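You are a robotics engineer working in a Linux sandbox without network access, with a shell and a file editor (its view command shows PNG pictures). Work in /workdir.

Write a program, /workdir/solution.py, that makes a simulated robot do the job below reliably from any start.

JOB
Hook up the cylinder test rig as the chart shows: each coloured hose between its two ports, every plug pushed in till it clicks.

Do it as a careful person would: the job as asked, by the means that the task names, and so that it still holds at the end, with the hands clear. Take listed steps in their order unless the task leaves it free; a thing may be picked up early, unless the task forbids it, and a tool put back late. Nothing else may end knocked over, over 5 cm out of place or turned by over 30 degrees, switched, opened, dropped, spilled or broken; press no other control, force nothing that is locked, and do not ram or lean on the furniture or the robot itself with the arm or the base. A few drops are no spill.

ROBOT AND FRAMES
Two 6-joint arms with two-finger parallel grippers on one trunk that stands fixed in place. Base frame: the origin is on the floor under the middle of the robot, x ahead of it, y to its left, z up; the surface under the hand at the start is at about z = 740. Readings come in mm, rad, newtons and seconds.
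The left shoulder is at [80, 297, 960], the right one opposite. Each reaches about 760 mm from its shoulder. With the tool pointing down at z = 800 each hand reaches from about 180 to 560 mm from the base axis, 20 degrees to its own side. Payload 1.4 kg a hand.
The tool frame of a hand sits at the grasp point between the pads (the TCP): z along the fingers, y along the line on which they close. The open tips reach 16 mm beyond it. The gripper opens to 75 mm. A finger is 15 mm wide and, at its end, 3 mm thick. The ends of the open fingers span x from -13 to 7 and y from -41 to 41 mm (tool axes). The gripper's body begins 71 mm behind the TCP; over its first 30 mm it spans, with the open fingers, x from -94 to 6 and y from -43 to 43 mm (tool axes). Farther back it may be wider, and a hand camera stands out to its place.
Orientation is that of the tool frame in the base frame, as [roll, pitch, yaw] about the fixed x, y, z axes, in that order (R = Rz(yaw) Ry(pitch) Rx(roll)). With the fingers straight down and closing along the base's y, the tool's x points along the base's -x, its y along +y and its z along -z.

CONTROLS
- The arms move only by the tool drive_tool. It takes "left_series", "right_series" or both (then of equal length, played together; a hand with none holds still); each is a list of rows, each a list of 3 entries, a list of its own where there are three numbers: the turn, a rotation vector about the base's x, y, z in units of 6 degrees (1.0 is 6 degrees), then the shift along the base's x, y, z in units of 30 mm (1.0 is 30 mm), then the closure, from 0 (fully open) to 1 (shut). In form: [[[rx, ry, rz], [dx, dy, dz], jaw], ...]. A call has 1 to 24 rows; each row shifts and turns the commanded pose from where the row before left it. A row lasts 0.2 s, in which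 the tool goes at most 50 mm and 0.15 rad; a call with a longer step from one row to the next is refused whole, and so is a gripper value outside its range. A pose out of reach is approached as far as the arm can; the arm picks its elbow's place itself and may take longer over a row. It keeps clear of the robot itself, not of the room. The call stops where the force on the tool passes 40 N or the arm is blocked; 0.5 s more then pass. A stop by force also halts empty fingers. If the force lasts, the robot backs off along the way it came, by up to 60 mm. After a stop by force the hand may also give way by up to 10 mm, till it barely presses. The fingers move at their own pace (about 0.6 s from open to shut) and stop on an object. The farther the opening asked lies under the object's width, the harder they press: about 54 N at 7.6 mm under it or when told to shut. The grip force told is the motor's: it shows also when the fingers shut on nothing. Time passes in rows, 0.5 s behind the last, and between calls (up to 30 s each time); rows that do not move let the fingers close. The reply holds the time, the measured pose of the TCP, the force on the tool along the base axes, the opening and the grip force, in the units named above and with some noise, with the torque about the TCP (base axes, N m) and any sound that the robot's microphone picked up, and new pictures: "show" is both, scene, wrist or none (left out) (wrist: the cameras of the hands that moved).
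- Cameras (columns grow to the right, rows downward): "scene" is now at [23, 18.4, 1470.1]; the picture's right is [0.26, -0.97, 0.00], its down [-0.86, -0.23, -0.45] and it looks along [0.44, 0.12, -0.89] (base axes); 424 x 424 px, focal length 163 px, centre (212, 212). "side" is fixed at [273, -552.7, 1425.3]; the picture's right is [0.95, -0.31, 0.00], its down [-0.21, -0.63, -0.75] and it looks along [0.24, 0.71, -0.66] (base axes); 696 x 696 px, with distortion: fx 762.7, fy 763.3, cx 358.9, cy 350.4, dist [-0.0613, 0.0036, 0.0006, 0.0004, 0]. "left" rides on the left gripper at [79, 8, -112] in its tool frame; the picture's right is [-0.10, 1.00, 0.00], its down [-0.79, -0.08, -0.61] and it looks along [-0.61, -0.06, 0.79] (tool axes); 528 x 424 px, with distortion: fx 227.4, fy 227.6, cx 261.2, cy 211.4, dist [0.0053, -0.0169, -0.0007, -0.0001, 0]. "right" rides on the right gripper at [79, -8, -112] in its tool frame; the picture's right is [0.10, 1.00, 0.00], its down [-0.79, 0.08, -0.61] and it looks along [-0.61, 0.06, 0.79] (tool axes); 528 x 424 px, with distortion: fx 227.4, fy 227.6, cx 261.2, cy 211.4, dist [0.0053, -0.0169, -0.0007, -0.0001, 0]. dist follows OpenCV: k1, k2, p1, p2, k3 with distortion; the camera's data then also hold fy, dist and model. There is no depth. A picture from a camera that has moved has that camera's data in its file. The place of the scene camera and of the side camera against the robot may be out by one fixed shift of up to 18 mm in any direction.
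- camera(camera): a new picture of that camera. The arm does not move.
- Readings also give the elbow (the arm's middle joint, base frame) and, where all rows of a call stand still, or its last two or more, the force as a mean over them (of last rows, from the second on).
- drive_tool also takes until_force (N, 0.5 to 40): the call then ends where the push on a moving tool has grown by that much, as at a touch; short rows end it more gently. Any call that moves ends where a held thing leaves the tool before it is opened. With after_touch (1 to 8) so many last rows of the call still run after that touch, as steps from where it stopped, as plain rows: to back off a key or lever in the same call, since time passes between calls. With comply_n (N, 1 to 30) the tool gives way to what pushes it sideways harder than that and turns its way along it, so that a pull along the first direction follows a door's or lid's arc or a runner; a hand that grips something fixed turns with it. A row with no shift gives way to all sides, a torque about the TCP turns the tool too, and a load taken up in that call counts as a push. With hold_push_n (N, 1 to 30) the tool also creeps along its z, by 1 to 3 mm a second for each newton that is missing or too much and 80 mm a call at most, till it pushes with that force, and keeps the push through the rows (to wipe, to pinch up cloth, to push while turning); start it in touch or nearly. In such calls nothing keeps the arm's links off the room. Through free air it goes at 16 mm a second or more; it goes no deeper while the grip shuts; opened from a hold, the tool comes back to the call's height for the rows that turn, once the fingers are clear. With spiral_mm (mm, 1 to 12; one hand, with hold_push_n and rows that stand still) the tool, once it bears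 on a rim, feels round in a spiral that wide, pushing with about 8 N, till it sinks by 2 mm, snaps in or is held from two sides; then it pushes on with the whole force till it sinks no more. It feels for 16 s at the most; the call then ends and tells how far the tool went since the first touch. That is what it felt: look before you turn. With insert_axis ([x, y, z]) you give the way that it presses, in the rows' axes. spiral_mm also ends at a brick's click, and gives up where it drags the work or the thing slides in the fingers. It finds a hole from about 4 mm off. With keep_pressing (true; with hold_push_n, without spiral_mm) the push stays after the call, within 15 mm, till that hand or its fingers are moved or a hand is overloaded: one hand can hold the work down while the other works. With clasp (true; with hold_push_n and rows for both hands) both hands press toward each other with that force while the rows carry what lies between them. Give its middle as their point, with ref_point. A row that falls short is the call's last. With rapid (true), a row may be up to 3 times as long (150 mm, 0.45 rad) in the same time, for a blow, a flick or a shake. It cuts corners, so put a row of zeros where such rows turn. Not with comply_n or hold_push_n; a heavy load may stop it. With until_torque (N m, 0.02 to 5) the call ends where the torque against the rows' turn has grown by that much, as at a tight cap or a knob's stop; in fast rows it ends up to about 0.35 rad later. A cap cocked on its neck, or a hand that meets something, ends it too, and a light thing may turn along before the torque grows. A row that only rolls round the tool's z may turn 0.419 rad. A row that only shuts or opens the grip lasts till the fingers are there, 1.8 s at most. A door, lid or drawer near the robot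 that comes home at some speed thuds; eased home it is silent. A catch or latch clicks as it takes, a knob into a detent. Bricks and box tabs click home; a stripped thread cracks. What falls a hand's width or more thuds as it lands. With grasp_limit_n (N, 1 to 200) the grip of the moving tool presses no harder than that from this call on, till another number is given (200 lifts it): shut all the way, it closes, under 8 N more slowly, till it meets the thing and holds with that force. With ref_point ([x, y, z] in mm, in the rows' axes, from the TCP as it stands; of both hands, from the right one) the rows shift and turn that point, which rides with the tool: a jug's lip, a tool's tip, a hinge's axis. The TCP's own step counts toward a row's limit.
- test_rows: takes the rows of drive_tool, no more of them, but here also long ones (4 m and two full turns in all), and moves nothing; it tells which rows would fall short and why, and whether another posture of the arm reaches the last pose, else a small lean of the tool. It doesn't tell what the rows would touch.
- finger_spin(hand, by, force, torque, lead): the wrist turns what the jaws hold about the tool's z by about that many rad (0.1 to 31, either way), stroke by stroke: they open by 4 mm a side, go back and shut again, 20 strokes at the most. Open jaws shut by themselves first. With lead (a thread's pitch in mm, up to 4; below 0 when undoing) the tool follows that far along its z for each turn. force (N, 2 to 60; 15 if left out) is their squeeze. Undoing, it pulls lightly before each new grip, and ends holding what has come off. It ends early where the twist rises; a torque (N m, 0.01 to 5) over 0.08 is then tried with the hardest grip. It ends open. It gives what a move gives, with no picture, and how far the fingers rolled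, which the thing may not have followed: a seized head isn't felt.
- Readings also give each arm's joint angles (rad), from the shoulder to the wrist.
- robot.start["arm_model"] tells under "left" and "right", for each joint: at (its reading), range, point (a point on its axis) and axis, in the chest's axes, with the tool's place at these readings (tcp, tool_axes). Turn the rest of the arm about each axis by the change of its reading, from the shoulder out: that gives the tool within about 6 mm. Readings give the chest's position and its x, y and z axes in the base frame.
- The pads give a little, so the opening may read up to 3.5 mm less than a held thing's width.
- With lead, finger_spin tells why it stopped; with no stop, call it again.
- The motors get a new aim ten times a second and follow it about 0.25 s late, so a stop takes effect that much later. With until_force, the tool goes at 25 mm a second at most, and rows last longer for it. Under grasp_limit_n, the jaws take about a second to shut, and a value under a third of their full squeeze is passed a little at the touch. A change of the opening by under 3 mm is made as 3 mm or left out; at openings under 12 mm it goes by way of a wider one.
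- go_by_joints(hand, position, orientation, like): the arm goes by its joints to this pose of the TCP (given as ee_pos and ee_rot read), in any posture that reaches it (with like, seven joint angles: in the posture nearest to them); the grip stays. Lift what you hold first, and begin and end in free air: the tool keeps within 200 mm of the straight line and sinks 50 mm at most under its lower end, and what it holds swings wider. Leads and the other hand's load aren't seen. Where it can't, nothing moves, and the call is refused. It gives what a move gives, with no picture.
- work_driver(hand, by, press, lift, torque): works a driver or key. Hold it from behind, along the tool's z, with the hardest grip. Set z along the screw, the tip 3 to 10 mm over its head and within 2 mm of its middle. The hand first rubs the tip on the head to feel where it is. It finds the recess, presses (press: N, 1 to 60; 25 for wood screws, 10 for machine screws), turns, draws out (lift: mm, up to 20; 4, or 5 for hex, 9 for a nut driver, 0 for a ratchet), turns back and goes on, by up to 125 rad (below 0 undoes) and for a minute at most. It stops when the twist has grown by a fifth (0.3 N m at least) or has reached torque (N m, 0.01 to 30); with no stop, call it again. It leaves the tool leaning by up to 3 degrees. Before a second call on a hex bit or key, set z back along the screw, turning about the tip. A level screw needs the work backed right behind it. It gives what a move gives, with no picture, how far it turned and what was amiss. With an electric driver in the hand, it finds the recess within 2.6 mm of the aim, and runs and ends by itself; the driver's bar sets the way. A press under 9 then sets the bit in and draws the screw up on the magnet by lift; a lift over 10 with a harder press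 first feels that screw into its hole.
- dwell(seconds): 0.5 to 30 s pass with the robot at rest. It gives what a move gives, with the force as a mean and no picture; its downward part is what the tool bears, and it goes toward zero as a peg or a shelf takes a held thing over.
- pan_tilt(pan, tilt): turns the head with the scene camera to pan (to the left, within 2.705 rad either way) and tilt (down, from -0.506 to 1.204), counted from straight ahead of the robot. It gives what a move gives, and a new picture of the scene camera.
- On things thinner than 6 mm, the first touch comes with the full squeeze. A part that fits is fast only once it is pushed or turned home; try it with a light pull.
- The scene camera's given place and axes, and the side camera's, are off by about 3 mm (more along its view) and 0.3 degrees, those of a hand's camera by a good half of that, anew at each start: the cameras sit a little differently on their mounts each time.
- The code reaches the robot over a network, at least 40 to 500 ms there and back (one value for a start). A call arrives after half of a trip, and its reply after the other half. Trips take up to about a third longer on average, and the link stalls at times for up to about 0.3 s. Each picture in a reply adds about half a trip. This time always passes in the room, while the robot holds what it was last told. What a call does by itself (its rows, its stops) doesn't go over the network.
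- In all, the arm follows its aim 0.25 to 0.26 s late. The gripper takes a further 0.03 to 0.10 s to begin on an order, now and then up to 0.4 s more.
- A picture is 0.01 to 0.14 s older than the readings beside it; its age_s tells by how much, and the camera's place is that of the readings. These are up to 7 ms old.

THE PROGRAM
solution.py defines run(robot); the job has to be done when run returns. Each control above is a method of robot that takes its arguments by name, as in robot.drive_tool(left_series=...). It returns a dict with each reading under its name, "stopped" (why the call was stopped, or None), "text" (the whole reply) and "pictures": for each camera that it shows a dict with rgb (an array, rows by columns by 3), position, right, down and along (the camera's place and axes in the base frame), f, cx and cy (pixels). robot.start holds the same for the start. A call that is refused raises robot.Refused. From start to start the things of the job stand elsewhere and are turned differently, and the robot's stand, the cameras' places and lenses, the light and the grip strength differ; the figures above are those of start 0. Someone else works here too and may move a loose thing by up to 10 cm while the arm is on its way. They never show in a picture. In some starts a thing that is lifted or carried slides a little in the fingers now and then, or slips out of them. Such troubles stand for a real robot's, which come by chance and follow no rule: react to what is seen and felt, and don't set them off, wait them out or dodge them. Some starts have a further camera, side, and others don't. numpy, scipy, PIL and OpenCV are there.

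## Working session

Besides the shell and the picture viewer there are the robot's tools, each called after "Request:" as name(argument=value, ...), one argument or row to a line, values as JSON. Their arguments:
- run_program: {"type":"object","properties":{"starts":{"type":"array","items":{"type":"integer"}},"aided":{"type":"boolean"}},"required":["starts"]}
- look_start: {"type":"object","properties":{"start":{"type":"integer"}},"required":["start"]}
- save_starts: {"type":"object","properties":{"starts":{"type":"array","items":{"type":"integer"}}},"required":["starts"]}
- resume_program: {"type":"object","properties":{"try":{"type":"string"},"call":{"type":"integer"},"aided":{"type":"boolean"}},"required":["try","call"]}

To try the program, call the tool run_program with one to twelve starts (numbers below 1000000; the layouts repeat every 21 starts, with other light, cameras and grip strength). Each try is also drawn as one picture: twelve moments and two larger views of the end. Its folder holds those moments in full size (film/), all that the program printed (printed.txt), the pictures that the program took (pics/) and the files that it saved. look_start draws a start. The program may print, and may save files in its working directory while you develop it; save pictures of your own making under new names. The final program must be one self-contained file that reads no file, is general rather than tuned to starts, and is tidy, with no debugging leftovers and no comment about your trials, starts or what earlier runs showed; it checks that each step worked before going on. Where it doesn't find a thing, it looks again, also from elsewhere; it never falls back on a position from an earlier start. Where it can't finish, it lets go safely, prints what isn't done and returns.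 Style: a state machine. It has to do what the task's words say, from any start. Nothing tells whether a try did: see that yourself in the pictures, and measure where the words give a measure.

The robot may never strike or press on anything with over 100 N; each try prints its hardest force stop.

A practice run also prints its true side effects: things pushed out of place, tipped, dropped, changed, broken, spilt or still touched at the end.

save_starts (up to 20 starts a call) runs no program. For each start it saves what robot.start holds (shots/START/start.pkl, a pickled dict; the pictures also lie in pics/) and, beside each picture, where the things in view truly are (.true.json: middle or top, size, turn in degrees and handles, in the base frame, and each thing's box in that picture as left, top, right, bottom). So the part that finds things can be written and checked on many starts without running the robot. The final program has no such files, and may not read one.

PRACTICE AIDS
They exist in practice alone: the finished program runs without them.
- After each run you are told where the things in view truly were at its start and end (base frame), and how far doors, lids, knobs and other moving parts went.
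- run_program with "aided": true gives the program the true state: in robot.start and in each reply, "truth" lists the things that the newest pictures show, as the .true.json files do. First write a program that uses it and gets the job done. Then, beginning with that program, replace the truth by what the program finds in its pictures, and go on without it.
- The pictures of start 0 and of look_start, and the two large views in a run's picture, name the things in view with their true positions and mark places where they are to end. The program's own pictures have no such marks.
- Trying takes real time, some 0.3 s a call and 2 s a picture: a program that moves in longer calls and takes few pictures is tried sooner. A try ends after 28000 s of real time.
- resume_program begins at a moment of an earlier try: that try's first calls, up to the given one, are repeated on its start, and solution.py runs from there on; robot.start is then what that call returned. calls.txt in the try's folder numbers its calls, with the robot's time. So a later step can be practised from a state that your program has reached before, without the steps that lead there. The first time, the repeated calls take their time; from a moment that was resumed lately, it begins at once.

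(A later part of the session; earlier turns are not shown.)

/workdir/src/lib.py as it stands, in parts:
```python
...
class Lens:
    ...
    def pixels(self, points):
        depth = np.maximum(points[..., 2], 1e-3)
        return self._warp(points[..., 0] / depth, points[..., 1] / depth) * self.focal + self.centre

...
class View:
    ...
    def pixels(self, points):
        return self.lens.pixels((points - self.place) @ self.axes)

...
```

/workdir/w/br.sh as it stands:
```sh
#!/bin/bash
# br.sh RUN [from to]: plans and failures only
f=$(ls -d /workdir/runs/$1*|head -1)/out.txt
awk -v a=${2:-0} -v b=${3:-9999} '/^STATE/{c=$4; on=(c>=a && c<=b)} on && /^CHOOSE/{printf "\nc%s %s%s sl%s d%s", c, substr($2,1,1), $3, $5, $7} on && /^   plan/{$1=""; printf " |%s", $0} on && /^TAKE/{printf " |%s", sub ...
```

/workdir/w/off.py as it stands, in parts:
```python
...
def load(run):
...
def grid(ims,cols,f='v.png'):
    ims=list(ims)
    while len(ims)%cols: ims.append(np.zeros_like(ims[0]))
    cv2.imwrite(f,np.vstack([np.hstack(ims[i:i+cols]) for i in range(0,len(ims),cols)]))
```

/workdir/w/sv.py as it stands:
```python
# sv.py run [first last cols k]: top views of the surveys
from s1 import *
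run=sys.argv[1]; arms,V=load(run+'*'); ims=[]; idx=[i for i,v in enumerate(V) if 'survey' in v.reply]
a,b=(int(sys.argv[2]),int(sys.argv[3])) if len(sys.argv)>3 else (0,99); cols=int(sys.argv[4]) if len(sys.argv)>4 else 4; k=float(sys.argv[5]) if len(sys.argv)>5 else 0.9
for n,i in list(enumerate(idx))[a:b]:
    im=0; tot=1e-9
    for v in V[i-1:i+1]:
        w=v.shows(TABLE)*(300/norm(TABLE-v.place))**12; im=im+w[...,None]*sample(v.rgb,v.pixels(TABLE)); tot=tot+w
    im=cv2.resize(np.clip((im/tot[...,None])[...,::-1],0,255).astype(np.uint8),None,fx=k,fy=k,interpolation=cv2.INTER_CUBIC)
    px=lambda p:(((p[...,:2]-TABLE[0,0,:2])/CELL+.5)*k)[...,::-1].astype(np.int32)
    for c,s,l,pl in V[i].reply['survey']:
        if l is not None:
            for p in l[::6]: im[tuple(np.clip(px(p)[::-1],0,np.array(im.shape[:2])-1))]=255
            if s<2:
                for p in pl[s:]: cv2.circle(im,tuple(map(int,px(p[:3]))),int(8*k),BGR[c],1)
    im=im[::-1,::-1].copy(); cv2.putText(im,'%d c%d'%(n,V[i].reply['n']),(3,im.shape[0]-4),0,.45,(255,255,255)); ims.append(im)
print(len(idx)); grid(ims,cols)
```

View /workdir/w/v.png

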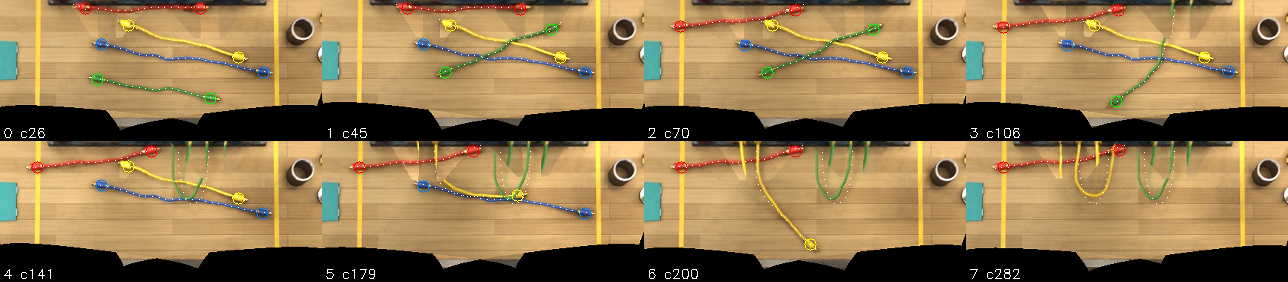

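```bash
cd /workdir/runs/027_start154; awk '/^STATE drag call 179/{on=1} on{print} /^STATE choose call 200/{exit}' out.txt | cut -c1-140 | grep -v "steer"; ls pics | awk -F_ '$1>=36 && $1<=50' | tr '\n' ' '; ls film; sed -n 178,200p calls.txt | cut -c1-60 | tr '\n' ';'
```

```text
STATE drag call 179 cpu 24 t 330 20:38:56
right move [-171.8 -519.4  200.   -10.    25.     0. ] err [-4.2 -1.7 -1.6 -1.3 -0.8 -0.1] F [-2.3  1.6 -0.1] w 24.3
TAKE left yellow hose [-142.8   32.5   14.5  -95.1   17.     0. ] 22 askew 0 cost -62 [54.1  7.1]
left move [-142.8   32.5   46.5  -95.1   17.     0. ] err [-6.  -0.4  2.4  0.8 -0.2 -0.9] F [0.1 0.2 1.7] w 21.3
  view #30 left ports 1 edges 134 innov [ 1.6 -0.2 -1.2] [ 0.3 -0.1  0.1]
   found [ 3.  -0.3  0.   0.   0. ] drift [ 1.3  0.1 -1.8]
left move [-141.1   32.3   34.5  -95.1   17.     0. ] err [-5.4 -0.8  2.9  0.9 -0.2 -0.9] F [ 0.  -0.1  2.1] w 21.3
left move [-141.1   32.3   20.5  -95.1   17.     0. ] err [ 1.7 -0.2 -0.4  1.6 -0.2 -0.8] F [-0.7  0.4  0.8] w 21.3
left move [-141.1   32.3   18.9  -95.1   17.     0. ] err [-0.4 -0.1 -0.8  1.5 -0.2 -0.8] F [-0.1 -0.8  1. ] w 21.3
left move [-141.1   32.3   17.3  -95.1   17.     0. ] err [-0.3 -0.2 -0.7  1.5 -0.2 -0.7] F [-0.3  0.3  0.7] w 21.3
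left move [-141.1   32.3   15.7  -95.1   17.     0. ] err [-0.3  1.  -1.4  1.5 -0.2 -0.8] F [-0.8  0.6  1.3] w 21.3
left move [-141.1   32.3   14.1  -95.1   17.     0. ] err [-0.4  1.1 -0.1  1.6 -0.2 -0.8] F [-2.9  1.2  4.6] w 21.6
left move [-141.1   32.3   12.5  -95.1   17.     0. ] err [-0.8  1.1  1.3  1.5 -0.3 -0.9] F [ 0.1 -0.1  9.4] w 21.6
   grip 5.1 dz -0.7 F [-0.8  0.9  8.9]
left move [-170.3   50.4   46.5 -138.3   17.     0. ] err [ 1.1  1.5 -4.5  2.1 -0.5 -0.5] F [ 2.2 -2.3 -0.9] w 5.1
left move [-171.    51.    18.5 -123.9   17.     0. ] err [-1.1  3.2 -3.3  0.3 -0.5 -1.1] F [ 1.8 -0.6 -0.5] w 5.1
left move [-171.    51.   165.  -123.9   25.8    0. ] err [ 4.7  2.7 -6.9  1.4 -0.9 -0.5] F [ 0.6 -1.4 -2.2] w 24.0
STATE survey call 196 cpu 24 t 364 20:39:41
left move [-205.  150.  190.    0.    5.    0.] err [-3.2 -4.2  3.1 -1.1  0.7 -0.6] F [ 1.  -1.2 -0.2] w 24.0
  view #31 left ports 0 edges 257 innov [-0.1 -0.9  0.5] [0.1 0.  0. ]
right move [-205. -150.  190.    0.    5.    0.] err [2.6 2.1 1.2 1.2 0.9 0.7] F [-0.3 -0.7 -1. ] w 24.3
  view #32 right ports 0 edges 251 innov [ 0.5 -0.9  0.2] [ 0.2  0.  -0. ]
   plug yellow [-271.   -16.8    7.3 -131.    -0.1] score 1.25 quality 0.60
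   yellow 1 336 [-22.2 128.    0. ] [-271.   -16.8 -131. ]
   blue 0
   plug red [-65.8 328.7   7.4  94.5  -0. ] score 1.15 quality 0.79
   plug red [-23.3  24.1   7.4 -80.2  -0.3] score 1.23 quality 0.66
   red 0 363 [-65.8 328.7  94.5] [-23.3  24.1 -80.2]
STATE choose call 200 cpu 25 t 372 20:39:59
038_right.json 038_right.png 00_0s.png
01_26s.png
02_67s.png
03_92s.png
04_121s.png
05_178s.png
06_228s.png
07_313s.png
08_387s.png
09_477s.png
10_657s.png
11_703s.png
178 329.3 s drive_tool;179 330.4 s drive_tool;180 336.7 s drive_tool;181 340.7 s drive_tool;182 341.8 s drive_tool;183 343.0 s drive_tool;184 344.0 s drive_tool;185 345.1 s drive_tool;186 346.1 s drive_tool;187 347.2 s drive_tool;188 348.2 s drive_tool;189 349.3 s drive_tool;190 350.3 s drive_tool;191 351.4 s drive_tool;192 352.8 s drive_tool;193 357.1 s drive_tool;194 359.9 s drive_tool;195 361.4 s drive_tool;196 363.6 s drive_tool;197 367.5 s drive_tool;198 368.5 s drive_tool;199 371.3 s drive_tool;200 372.4 s drive_tool;
```

```bash
cd /workdir/w; cat > q3.py <<'E'
from s1 import *
arms,V=load('027_start154*')
ims=[]
for k in (28,30,31):
    v=V[k]; print(k,v.h,v.reply['n']); ims.append(v.rgb[...,::-1].astype(np.uint8))
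grid(ims,3)
log=pickle.load(open('/workdir/runs/027_start154/log.pkl','rb'))
print([(r['n'],[l for l in r['text'].split('\n') if 'heard' in l]) for r in log[1:] if 'heard' in r['text']])
E
python3 q3.py
```

```text
28 left 177
30 left 182
31 left 198
[(99, ['heard: snap']), (134, ['heard: snap']), (172, ['heard: snap']), (197, ['heard: thud, thud, thud, thud']), (275, ['heard: snap']), (367, ['heard: snap']), (406, ['heard: snap'])]
```

View /workdir/w/v.png

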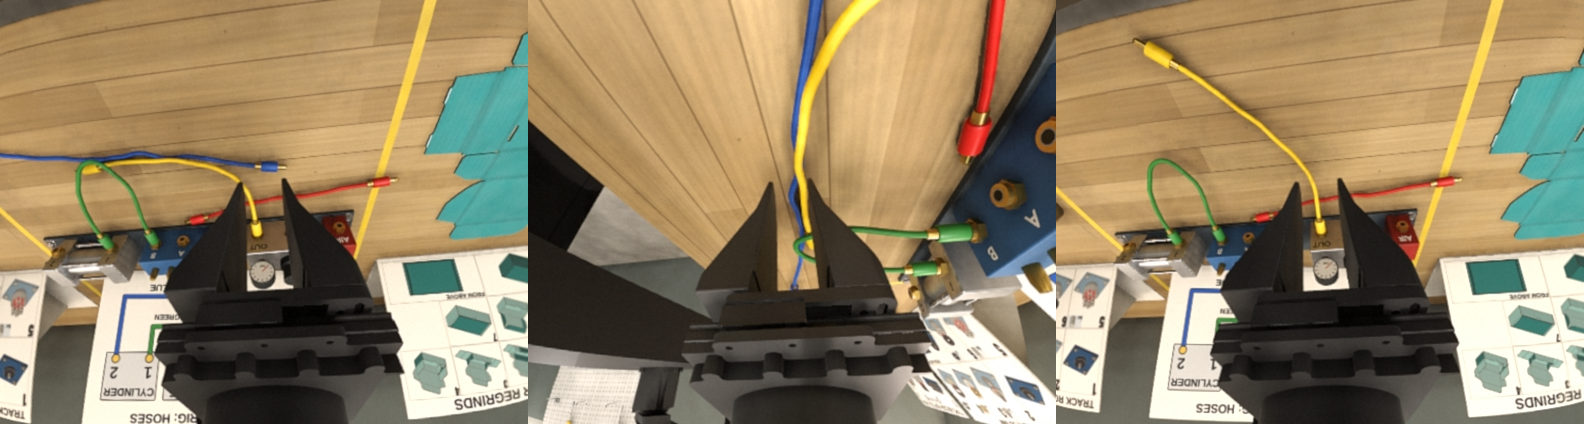

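```bash
cd /workdir/w; ./br.sh 027_start130 | cut -c1-105 | awk '$2 ~ /^b/' | head -32; ./br.sh 027_start139 | cut -c1-105 | awk '$2 ~ /^r/' | head -16
```

```text
c355 b0 sl82 d381 | move blue [-79 -10 -99] [[-163 -25 -81]] cost -39 |r yaw81 r0
c377 b0 sl70 d384 | move red [-193 296 100] [[-109 315 84]] cost -64 |l yaw100 r0
c396 b0 sl75 d384 | move red [-107 312 80] [[-73 235 72]] cost -48 |l yaw81 r0
c416 b0 sl76 d375 | move blue [-128 7 -90] [[-199 15 -77]] cost -43 |r yaw90 r0
c437 b0 sl67 d403 | move red [-194 25 90] [[-145 15 102]] cost -37 |l yaw-90 r0 !! missed the red hose
c454 b0 sl68 d401 | plug blue [-94 -276 -65] cost 1 |r yaw-65 r-7
c494 b1 sl65 d382 | move blue [-191 22 85] [[-162 18 74]] cost -34 |r yaw86 r0 !! missed the blue hose
c513 b1 sl65 d382 | move blue [-189 24 85] [[-162 18 74]] cost -28 |r yaw85 r0 !! missed the blue hose
c530 b1 sl65 d382 | move blue [-187 24 86] [[-162 18 74]] cost -30 |r yaw87 r0 !! missed the blue hose
c548 b1 sl66 d382 | move blue [-189 22 85] [[-162 18 74]] cost -32 |r yaw85 r0 !! missed the blue hose
c567 b1 sl66 d382 | move blue [-187 26 87] [[-162 18 74]] cost -22 |r yaw87 r14
c589 b1 sl70 d359 | move blue [-170 16 73] [[-203 6 88]] cost -27 |r yaw73 r0 !! missed the blue hose
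c607 b1 sl70 d359 | move blue [-170 16 71] [[-203 6 88]] cost -27 |r yaw72 r0 !! missed the blue hose
c625 b1 sl71 d357 | move blue [-168 16 71] [[-203 6 88]] cost -30 |l yaw-108 r7 !! missed the blue hose
c643 b1 sl71 d358 | move blue [-169 17 71] [[-203 6 88]] cost -34 |l yaw-108 r0 !! missed the blue hose
c661 b1 sl71 d359 | move blue [-170 17 72] [[-203 6 88]] cost -36 |r yaw72 r0 !! missed the blue hose
c680 b1 sl71 d359 | move blue [-169 19 71] [[-203 6 88]] cost -31 |r yaw72 r0 !! missed the blue hose
c697 b1 sl71 d358 | move blue [-170 15 72] [[-203 6 88]] cost -41 |l yaw-108 r0 !! missed the blue hose
c351 r0 sl68 d383 | plug red [-210 209 99] cost 15 |l yaw84 r0
c387 r1 sl31 d288 | plug red [-269 115 -128] cost 6 |l yaw-129 r-7 SHORT !! the left arm was held up
c407 r1 sl59 d225 | move red [-152 192 -99] [[-176 187 -127]] cost -32 |l yaw80 r7
c428 r1 sl59 d225 | move red [-156 191 -110] [[-176 187 -127]] cost -29 |l yaw70 r0
c447 r1 sl59 d223 | move red [-158 193 -113] [[-176 187 -127]] cost -24 |l yaw66 r0
c467 r1 sl59 d224 | move red [-157 191 -113] [[-176 187 -127]] cost -19 |l yaw66 r0
c486 r1 sl59 d223 | move red [-158 191 -114] [[-176 187 -127]] cost -14 |l yaw66 r0
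c507 r1 sl59 d223 | move red [-158 192 -114] [[-176 187 -127]] cost -9 |l yaw66 r0
c526 r1 sl59 d224 | move red [-158 193 -115] [[-176 187 -127]] cost -4 |l yaw64 r0
c545 r1 sl59 d224 | move red [-158 190 -113] [[-176 187 -127]] cost 1 |l yaw66 r0
c565 r1 sl59 d224 | move red [-158 192 -115] [[-176 187 -127]] cost 6 |l yaw64 r0
c583 r1 sl58 d222 | move red [-161 193 -114] [[-176 187 -127]] cost 11 |l yaw66 r0
c603 r1 sl59 d223 !! no way to take the red hose
c607 r1 sl59 d223 | move red [-161 191 -115] [[-176 187 -127]] cost -2 |l yaw65 r7
c627 r1 sl58 d222 | move red [-160 192 -115] [[-176 187 -127]] cost 1 |l yaw64 r0
c647 r1 sl59 d223 | move red [-161 191 -115] [[-176 187 -127]] cost 6 |l yaw65 r0
```

```bash
cd /workdir/w; grep -B1 "FAILED missed" ../runs/027_start130/out.txt | grep grip | cut -c1-60 | tr '\n' ';'; echo; grep "^TAKE.*blue hose" ../runs/027_start130/out.txt | tail -8 | awk '{print $(NF-1),$NF}' | tr '\n' ';'; python3 sv.py 027_start130 15 23 4 0.9; cp v.png v1.png; python3 sv.py 027_start139 12 16 4 0.9; python3 -c "
import cv2,numpy as np
cv2.imwrite('v.png',np.vstack([cv2.imread('v1.png'),cv2.imread('v.png')]))"
```

```text
   grip 8.6 dz 1.0 F [-0.9  1.4  5.5];   grip 8.9 dz -0.2 F [-1.9 -3.2  9.3];   grip 8.7 dz -0.0 F [-1.7 -3.2  6.9];   grip 8.7 dz 0.2 F [-1.8 -3.3  5.5];   grip 9.3 dz -0.2 F [-2.5 -2.7  9.2];   grip 9.3 dz -0.5 F [-1.2 -1.5  9.8];   grip 9.3 dz -0.3 F [-2.4 -3.5  8. ];   grip 8.6 dz -1.1 F [-5.8  3.  16.1];   grip 9.1 dz 0.1 F [-2.2  1.8  9.9];   grip 8.9 dz -0.3 F [-2.2 -3.1  7.2];   grip 9.1 dz 0.1 F [-2.1 -2.7  4.7];   grip 9.1 dz 0.5 F [-0.6  0.7  8.9];
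[21.3 1.1];[27.9 3.2];[28.5 2.8];3. ];[34.2 2.5];3. ];[30.1 2.3];[36.9 3.1];35
54
```

View /workdir/w/v.png

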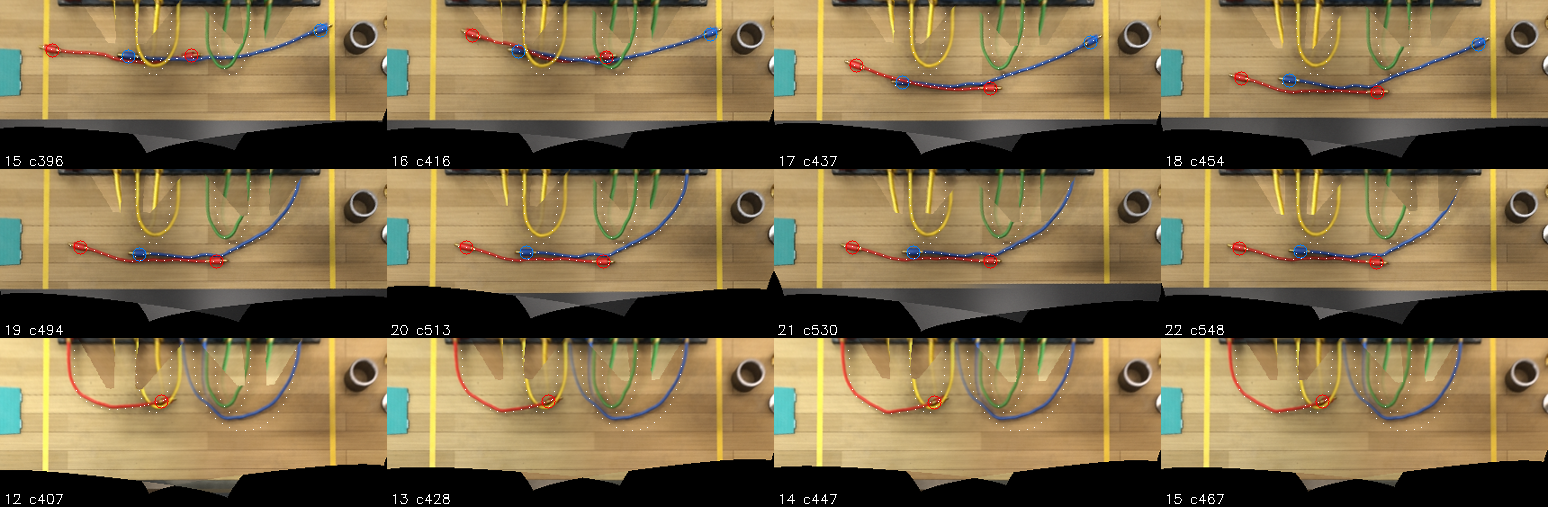

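```bash
cd /workdir/w; cat > q3.py <<'E'
from s1 import *
arms,V=load('027_start139*')
ims=[]
for v in V:
    if 400<v.reply['n']<435 and v.h=='left':
        c=v.pixels(np.array([-130,100,20.])); print(v.reply['n'],c); x,y=np.clip(c,[80,60],[448,364]).astype(int)
        ims.append(cv2.resize(v.rgb[y-60:y+60,x-80:x+80,::-1].astype(np.uint8),None,fx=2.5,fy=2.5,interpolation=cv2.INTER_CUBIC))
grid(ims[:4],4)
E
python3 q3.py; awk '/^STATE plug call 387/{on=1} on{print} /^STATE survey/{if(on)exit}' ../runs/027_start139/out.txt | tail -7 | cut -c1-150; awk '/^STATE drag call 407/{on=1} on{print} /^STATE survey/{if(on)exit}' ../runs/027_start139/out.txt | tail -5 | cut -c1-150
```

```text
405 [219.5 174.5]
410 [141.2  20.4]
426 [222.1 161.1]
431 [113.4  63.5]
   grip 13.3 dz 1.6 F [1.1 1.  3.9]
   in hand [12.9  0.  -9.4]
  SHORT stopped in row 4 (left hand): the held thing left the tool; the commanded pose is now the measured one []
FAILED the left arm was held up
STATE recover call 401 cpu 28 t 696 20:46:20
left move [-119.8  155.3  165.   -29.9   31.5    0. ] err [ 1.9 -2.9  0.6  0.   0.9 -0.3] F [-0.6  1.5 -1.5] w 23.9
STATE survey call 403 cpu 28 t 699 20:46:22
   grip 4.1 dz -1.1 F [ 0.8  0.  12.7]
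left move [-179.6  185.3   46.5   37.9   17.     0. ] err [ 3.   0.3 -2.2  1.4  1.  -0. ] F [ 2.8 -0.6 -1.1] w 4.1
left move [-179.   184.6   18.5   52.3   17.     0. ] err [ 6.1 -3.  -1.2 -0.1  0.6 -1. ] F [0.8 0.5 0.7] w 4.1
left move [-179.   184.6  165.    52.3   25.8    0. ] err [-1.8 -3.6 -3.8 -0.5 -1.2 -0.1] F [ 0.8  1.  -1.6] w 23.9
STATE survey call 424 cpu 30 t 736 20:47:14
```

View /workdir/w/v.png

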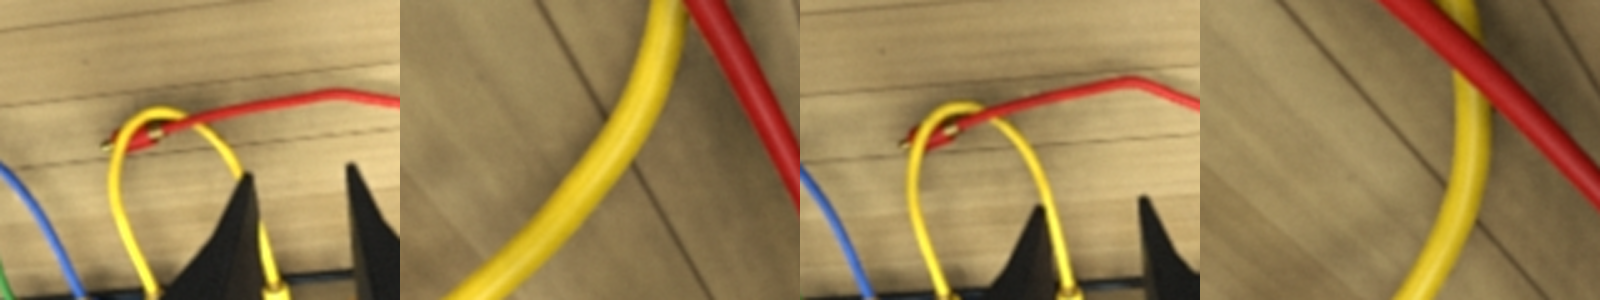

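```bash
cd /workdir/src; wc -l p*.py; cat p5_plan.py
```

```text
  214 p1_geometry.py
  222 p2_rig.py
  264 p3_hoses.py
  236 p4_arm.py
  263 p5_plan.py
  364 p6_job.py
   50 p7_dev.py
 1613 total


# ---------------------------------------------------------------- choosing where and how to grip

SOLIDS = np.vstack([BLOCKS, ROUND_PARTS, np.stack([PORT_ROW - [0, 9, 9], PORT_ROW + [-PORT_X, 9, 9]], 1),
                    [[[-200, -600, 0], [0, -338, 40]]]])    # the last: the things of the next work place
HOVER = 32.0


@dataclass
class Grasp:
    """A way to take a hose or a plug, and where to carry it."""
    arm: Arm
    hose: Hose
    spot: np.ndarray    # what is taken: x, y, z, yaw, tilt
    is_plug: bool
    askew: float        # the hand's yaw less the spot's
    pitch: float
    roll: float
    opening: float
    cost: float
    route: list = ()    # the spots that it is carried through, each with its height over them

    def pose_at(self, spot, askew, roll):
        """The hand's pose with a spot between the pads and the lower fingertip on the table."""
        yaw, sin, cos = spot[3] + askew, np.sin(self.pitch), np.cos(self.pitch)
        ahead = 16 * sin + (3.5 if self.is_plug else -1)
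        depth = max(7 * sin + 13 * cos, 16 * cos - 5 * sin)
        middle = SLEEVE_RADIUS if self.is_plug else HOSE_RADIUS
        above = depth + ((self.opening / 2 + 3) * abs(np.sin(roll)) - middle) / np.cos(roll)
        yaw = wrap(yaw + 0.6 * self.arm.side) - 0.6 * self.arm.side
        return raised(np.r_[np.r_[spot[:2], middle] - ahead * heading(yaw), yaw, self.pitch, roll], above)

    def pose(self, height=0):
        return raised(self.pose_at(self.spot, self.askew, self.roll), height)

    def approach(self):
        return np.array([self.pose(height) for height in (0, 15, HOVER, 70)])

    def carry(self):
        """The hand's poses along the route."""
        return [raised(self.pose_at(spot, self.askew, self.roll * max(1 - step / 5, 0)), height)
                for step, (spot, height) in enumerate(self.route)]

    def all_poses(self):
        """The hand's poses from above the things, along the route and up again."""
        low = [self.pose(), *self.carry()]
        return [*self.arm.overhead(low[0]), *self.approach(), *low[1:], *self.arm.overhead(low[-1])]


class Obstacles:
    """The rig and the hoses other than the one at hand."""

    def __init__(self, hoses, at_hand, mishaps):
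        self.caution = 1 / max(mishaps, 1)    # the share of the usual margins that is kept
        others = [hose.balls() for hose in hoses if hose is not at_hand and hose.line is not None]
        self.balls = np.vstack(others + [[[1000, 0, 0, 0]]])
        self.tree = cKDTree(self.balls[:, :3])
        self.loops = cKDTree(np.vstack([hose.line for hose in hoses if hose.seated == 2] + [[1000, 0, 0]]))

    def room(self, poses, opening):
        """The least room that the hand has at these poses: from things that are fixed, and from all hoses."""
        local = hand_points(opening)
        points = (poses[:, None, :3] + local @ tool_axes(poses).swapaxes(-1, -2)).reshape(-1, 3)
        solid = norm(np.maximum(np.maximum(SOLIDS[:, 0] - points[:, None], points[:, None] - SOLIDS[:, 1]), 0)).min(1)
        distance, nearest = self.tree.query(points)
        margins = np.tile(0.05 * (16 - local[:, 2]), len(poses))
        solid = np.minimum(solid - self.caution * margins, self.loops.query(points)[0] - 5 * self.caution)
        return solid.min(), (distance - self.balls[nearest, 3]).min()

    def best(self, grasps, limit):
        """The cheapest feasible grasp, counting in its want of room, or None if all cost more than the limit."""
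        best, feasible = None, []
        for arm, opening in {(grasp.arm, grasp.opening) for grasp in grasps}:
            alike = [grasp for grasp in grasps if (grasp.arm, grasp.opening) == (arm, opening) and grasp.cost < limit]
            if alike:
                poses = np.array([grasp.all_poses() for grasp in alike])
                reached = arm.reaches(poses.reshape(-1, 6), opening).reshape(len(alike), -1).all(1)
                feasible += [grasp for grasp, ok in zip(alike, reached) if ok]
        for grasp in sorted(feasible, key=lambda g: g.cost):
            if grasp.cost >= limit:
                break
            solid, hoses = self.room(np.array([*grasp.approach(), *grasp.carry()]), grasp.opening)
            grasp.cost += 3 * max(5 - solid, 0) + 4 * max(5 - hoses, 0) + 30 * (hoses < 0)
            if solid > 1.5 * self.caution and grasp.cost < limit:
                best, limit = grasp, grasp.cost
        return best


def port_pose(arm, pitch, port):
    """The pose of a hand that has put a plug into this port, leaning as little as its reach allows, or None."""
    for roll in np.array([0, 6, 12, 18, 24]) * -arm.side:
        at = raised(np.r_[PORTS[port] - [SLEEVE_HALF + 16 * np.sin(pitch) + 3.5, 0, 0], 0, pitch, roll * DEG], 8)
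        if arm.reaches(np.array([at + [12, -8 * arm.side, 0, 0, 0, 0], at - [40, 0, 0, 0, 0, 0], raised(at, 60)])).all():
            return at
    return None


def plug_grasps(arm, hose, plug):
    """Ways to take a hose's next plug from this place so that it can be put into its port."""
    pitches = [pitch for pitch in (33, 39, 45) if port_pose(arm, pitch * DEG, hose.ports[hose.seated]) is not None]
    if plug[0] < EDGE_X - 50:
        return []
    return [Grasp(arm, hose, plug, True, askew * DEG, pitch * DEG, roll * DEG, opening,
                  0.5 * abs(roll) + 0.4 * (pitch - 33) + 0.8 * (28 - opening) + abs(askew))
            for pitch, roll, opening, askew
            in product(pitches, (0, -7, 7, -14, 14, -21, 21), (28, 24, 21), (0, -8, 8, -15, 15))
            if opening > 20 + 0.4 * abs(askew)]


def hose_grasps(arms, hose, cost, route, is_plug):
    """Ways to take a hose at the first spot of a route."""
    pitch, openings = (30, (28, 21)) if is_plug else (17, (22, 14))
    return [Grasp(arm, hose, route[0][0], is_plug, flip * DEG, pitch * DEG, roll * DEG, opening,
                  cost + 0.7 * abs(roll) + 0.5 * (openings[0] - opening) + 2 * (arm.side != hose.side), route)
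            for arm, flip, roll, opening in product(arms, (0, 180), (0, -7, 7, -14, 14, -20, 20), openings)]


# ---------------------------------------------------------------- choosing where a hose is to lie

DRAG_HEIGHT, DRAG_STEPS = 32.0, 8
FROM_END = (0, 55, 75, 100, 130, 160, 200)    # where a hose may be taken: 0 is its plug
WORK_Y = (-305.0, 340.0)
EDGE_X = -250.0    # nothing is laid nearer to the table's edge


def trailing(start, end, far):
    """The ways from the hand to the far end of a hose, while the hand takes it from start to end."""
    length, ways = np.abs(far - start), []
    for share in np.linspace(0, 1, DRAG_STEPS):
        hand = start + share * (end - start)
        ways.append(unit(far - hand))
        far = hand + length * ways[-1]
    return np.array(np.broadcast_arrays(*ways))


def route_along(spot, places, turns, turn_back=0.0):
    """The spots through which a spot is carried, each with the height over them; at the last it is set down."""
    spots = [np.array([place.real, place.imag, spot[2], spot[3] + by, 0]) for place, by in zip(places, turns)]
    return [(spot, DRAG_HEIGHT) for spot in spots] + [(spots[-1], 5), (spots[-1] - [0, 0, 0, turn_back, 0], 4)]


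def under_loops(hoses):
    """Places all over the part of the table that lies under these hoses once they are plugged."""
    places = [np.array([1000j])]
    for hose in hoses:
        middle = flat(hose.seat(0) + hose.seat(1)) / 2
        places += [middle + share * (flat(hose.loop())[::7] - middle) for share in (0.5, 1)]
    return np.concatenate(places)


def crowding(place, way, tracks):
    zone = place[..., None] + way[..., None] * np.array([20, 0, -25])
    return sum(ramp(apart(zone, track), 42, 20) for track in tracks)


def awkwardness(arm, place, way, tracks, loops):
    """How hard it would be to take plugs at these places that point these ways: 0 if easy, from 1 on impossible."""
    hand, reached = place - 12 * way, 0
    for back, more in ((0, 0), (14, 8 * DEG)):
        yaw = wrap(np.angle(way) + 0.6 * arm.side) - 0.6 * arm.side
        poses = np.broadcast_arrays(hand.real - back, hand.imag, 15, yaw + more * np.sign(yaw), 33 * DEG, 0)
        reached = reached + arm.reaches(np.stack(poses, -1).reshape(-1, 6)).reshape(np.shape(place)) / 2
    zone = place[..., None] + way[..., None] * np.array([15, -20, -55])
    return (1 - reached + ramp(place.real, -60, -35) + ramp(place.real, EDGE_X - 10, EDGE_X - 50)
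            + crowding(place, way, tracks) + ramp(apart(zone, loops), 55, 25))


class Outlook:
    """What stands in the way of plugging the hoses that are left, in their order, and which drag would help most."""
    WEIGHTS = (1.0, 0.35, 0.3, 0.25)

    def __init__(self, arms, hoses, left, at_hand):
        self.arms, self.left, self.at_hand = arms, left, at_hand    # at_hand: whether the next plug can be taken
        self.plugged = [hose for hose in hoses if hose.seated == 2]
        self.tracks = {hose: hose.track() for hose in left}
        self.present = self.total(self.tracks, None)

    def trouble(self, hose, tracks, dragged):
        """For one hose, when those before it are plugged and those after it lie along these tracks."""
        rank, arm, track = self.left.index(hose), self.arms[hose.side], tracks[hose]
        later, loops = self.left[rank + 1:], under_loops(self.plugged + self.left[:rank])
        others, first, second = [tracks[other] for other in later], track[..., 1], track[..., -2]
        places, ways = hose.landing(hose.slants()[:, None])
        swung = awkwardness(arm, places, ways, others, loops).min(0)
        if hose.seated:
            as_it_lies = awkwardness(arm, second, unit(track[..., -1] - second), others, loops)
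            if hose is dragged:
                return 1.5 * as_it_lies + np.abs(second - places[0]) / 900
            crossed = sum(ramp(apart(track[14:24], other), 35, 10) for other in others)
            return 0.7 + np.minimum(as_it_lies, swung) + 0.3 * as_it_lies + 0.4 * crossed
        taking = awkwardness(arm, first, unit(track[..., 0] - first), others, loops)
        if rank == 0 and hose is not dragged:
            taking = 0 if self.at_hand else 1 + taking
        if rank > 0:    # a plug is hard to get out once a loop lies over it; more so if the hose has no free spot
            spots = track[..., 1::4]
            covered = ramp(apart(spots[..., None], loops), 50, 25)
            taking = taking + 2.5 * covered[..., 0] + 4 * np.maximum(covered, ramp(spots.real, -45, -25)).min(-1)
        seat = flat(hose.seat())
        place, way = hose.landing(np.minimum(hose.slant_of(trailing(first, seat, second)[-1]), hose.sliding_slant))
        swept = second[..., None] + np.linspace(0, 1, 9) * (place - second)[..., None]
        total = taking + np.minimum(awkwardness(arm, place, way, others, loops), 0.5 + swung)
        for other in later:
            on_top = not hose.covers(other) if other is dragged else other.covers(hose)
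            total = total + 0.8 * on_top * ramp(apart(track, tracks[other]), 28, 12)
            total = total + 0.7 * ramp(apart(swept, tracks[other]), 25, 12)
        return total + (np.abs(first - (seat - 50 + 65j * hose.side)) + np.abs(second - places[2])) / 900

    def total(self, tracks, dragged):
        return sum(weight * self.trouble(hose, tracks, dragged) for weight, hose in zip(self.WEIGHTS, self.left))

    def drags(self, hose):
        """Ways to drag a loose hose by a spot near one of its ends: each with its cost, its route, and if by a plug."""
        track, loops, drags = self.tracks[hose], under_loops(self.plugged), []
        edge = max(EDGE_X, PLATFORM[1, 0] + 45 - self.arms[hose.side].fit[6])
        grid = (np.arange(-55, edge, -18)[:, None] + 1j * np.arange(*WORK_Y, 20)).ravel()
        grid = grid[apart(grid[:, None], loops) > 35]
        for end, from_end in product((0, -1), FROM_END):
            if from_end > 0.55 * hose.length:
                continue
            spot = spot_on(hose.line[::1 + 2 * end], (from_end + 18) // 3) if from_end else hose.plugs[end]
            grip, far = flat(spot), flat(hose.plugs[~end])
            targets = grid[(np.abs(grid - grip) > 28) & (np.abs(grid - grip) < 230)]
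            turns = trailing(grip, targets, far) / unit(far - grip)
            tracks = targets[:, None] + turns[-1][:, None] * (track - grip)
            ends, ends_now = tracks[:, [1, -2]], track[[1, -2]]
            kept = ((ends.real > np.minimum(edge, ends_now.real - 5)) & (ends.real < np.maximum(-40, ends_now.real + 3))
                    & (ends.imag > np.minimum(WORK_Y[0], ends_now.imag - 5))
                    & (ends.imag < np.maximum(WORK_Y[1], ends_now.imag + 5))).all(1)
            kept &= apart(np.linspace(grip, targets, DRAG_STEPS)[1:].T, loops) > 28
            if not kept.any():
                continue
            targets, turns = targets[kept], turns[:, kept]
            costs = 40 * (self.total({**self.tracks, hose: tracks[kept]}, hose) - self.present)
            costs += np.abs(targets - grip) / 50 + 8 * (from_end / 130) ** 2
            costs += sum(14 * ramp(gaps(spot, other.line), 260, 120) for other in self.left if other.covers(hose))
            for _ in range(3):
                best = costs.argmin()
                route = route_along(spot, np.linspace(grip, targets[best], DRAG_STEPS), np.angle(turns[:, best]))
                drags.append((costs[best], hose, route, from_end == 0))
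                costs[np.abs(targets - targets[best]) < 30] = np.inf
        return drags

    def swings(self, hose):
        """Ways to lay the free end of a half plugged hose at another slant, given like the drags."""
        slants = hose.slants()
        places, ways = hose.landing(slants)
        tracks = places[:, None] + ways[:, None] * np.array([-150, -100, -50, 0, TIP])
        costs = 40 * (self.total({**self.tracks, hose: tracks}, hose) - self.present)
        costs += 30 * ramp(np.abs(places - flat(hose.plugs[1])), 20, 5)
        seat, present, swings = flat(hose.seat()), hose.slant_of(flat(hose.plugs[1][:3] - hose.seat())), []
        for best, from_end in product(np.argsort(costs)[:3], FROM_END):
            spot = spot_on(hose.line, len(hose.line) - (from_end + 18) // 3) if from_end else hose.plugs[1]
            arch = hose.arch(slants[best])
            end = spot_on(arch, len(arch) - 1 - from_end // 3)

            # The free end lags behind: the hand turns too far, and back once the end lies on the table.
            extra = hose.side * min(from_end / 4.5, 32) * DEG * (1 if slants[best] > present else -0.5)
            shares = np.linspace(0, 1, DRAG_STEPS)
            places = seat + (flat(spot) - seat) * ((flat(end) - seat) / (flat(spot) - seat)) ** shares
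            route = route_along(spot, places, shares * (wrap(end[3] - spot[3]) + extra), extra)
            swings.append((costs[best] + 5 * (from_end / 130) ** 2, hose, route, from_end == 0))
        return swings
```

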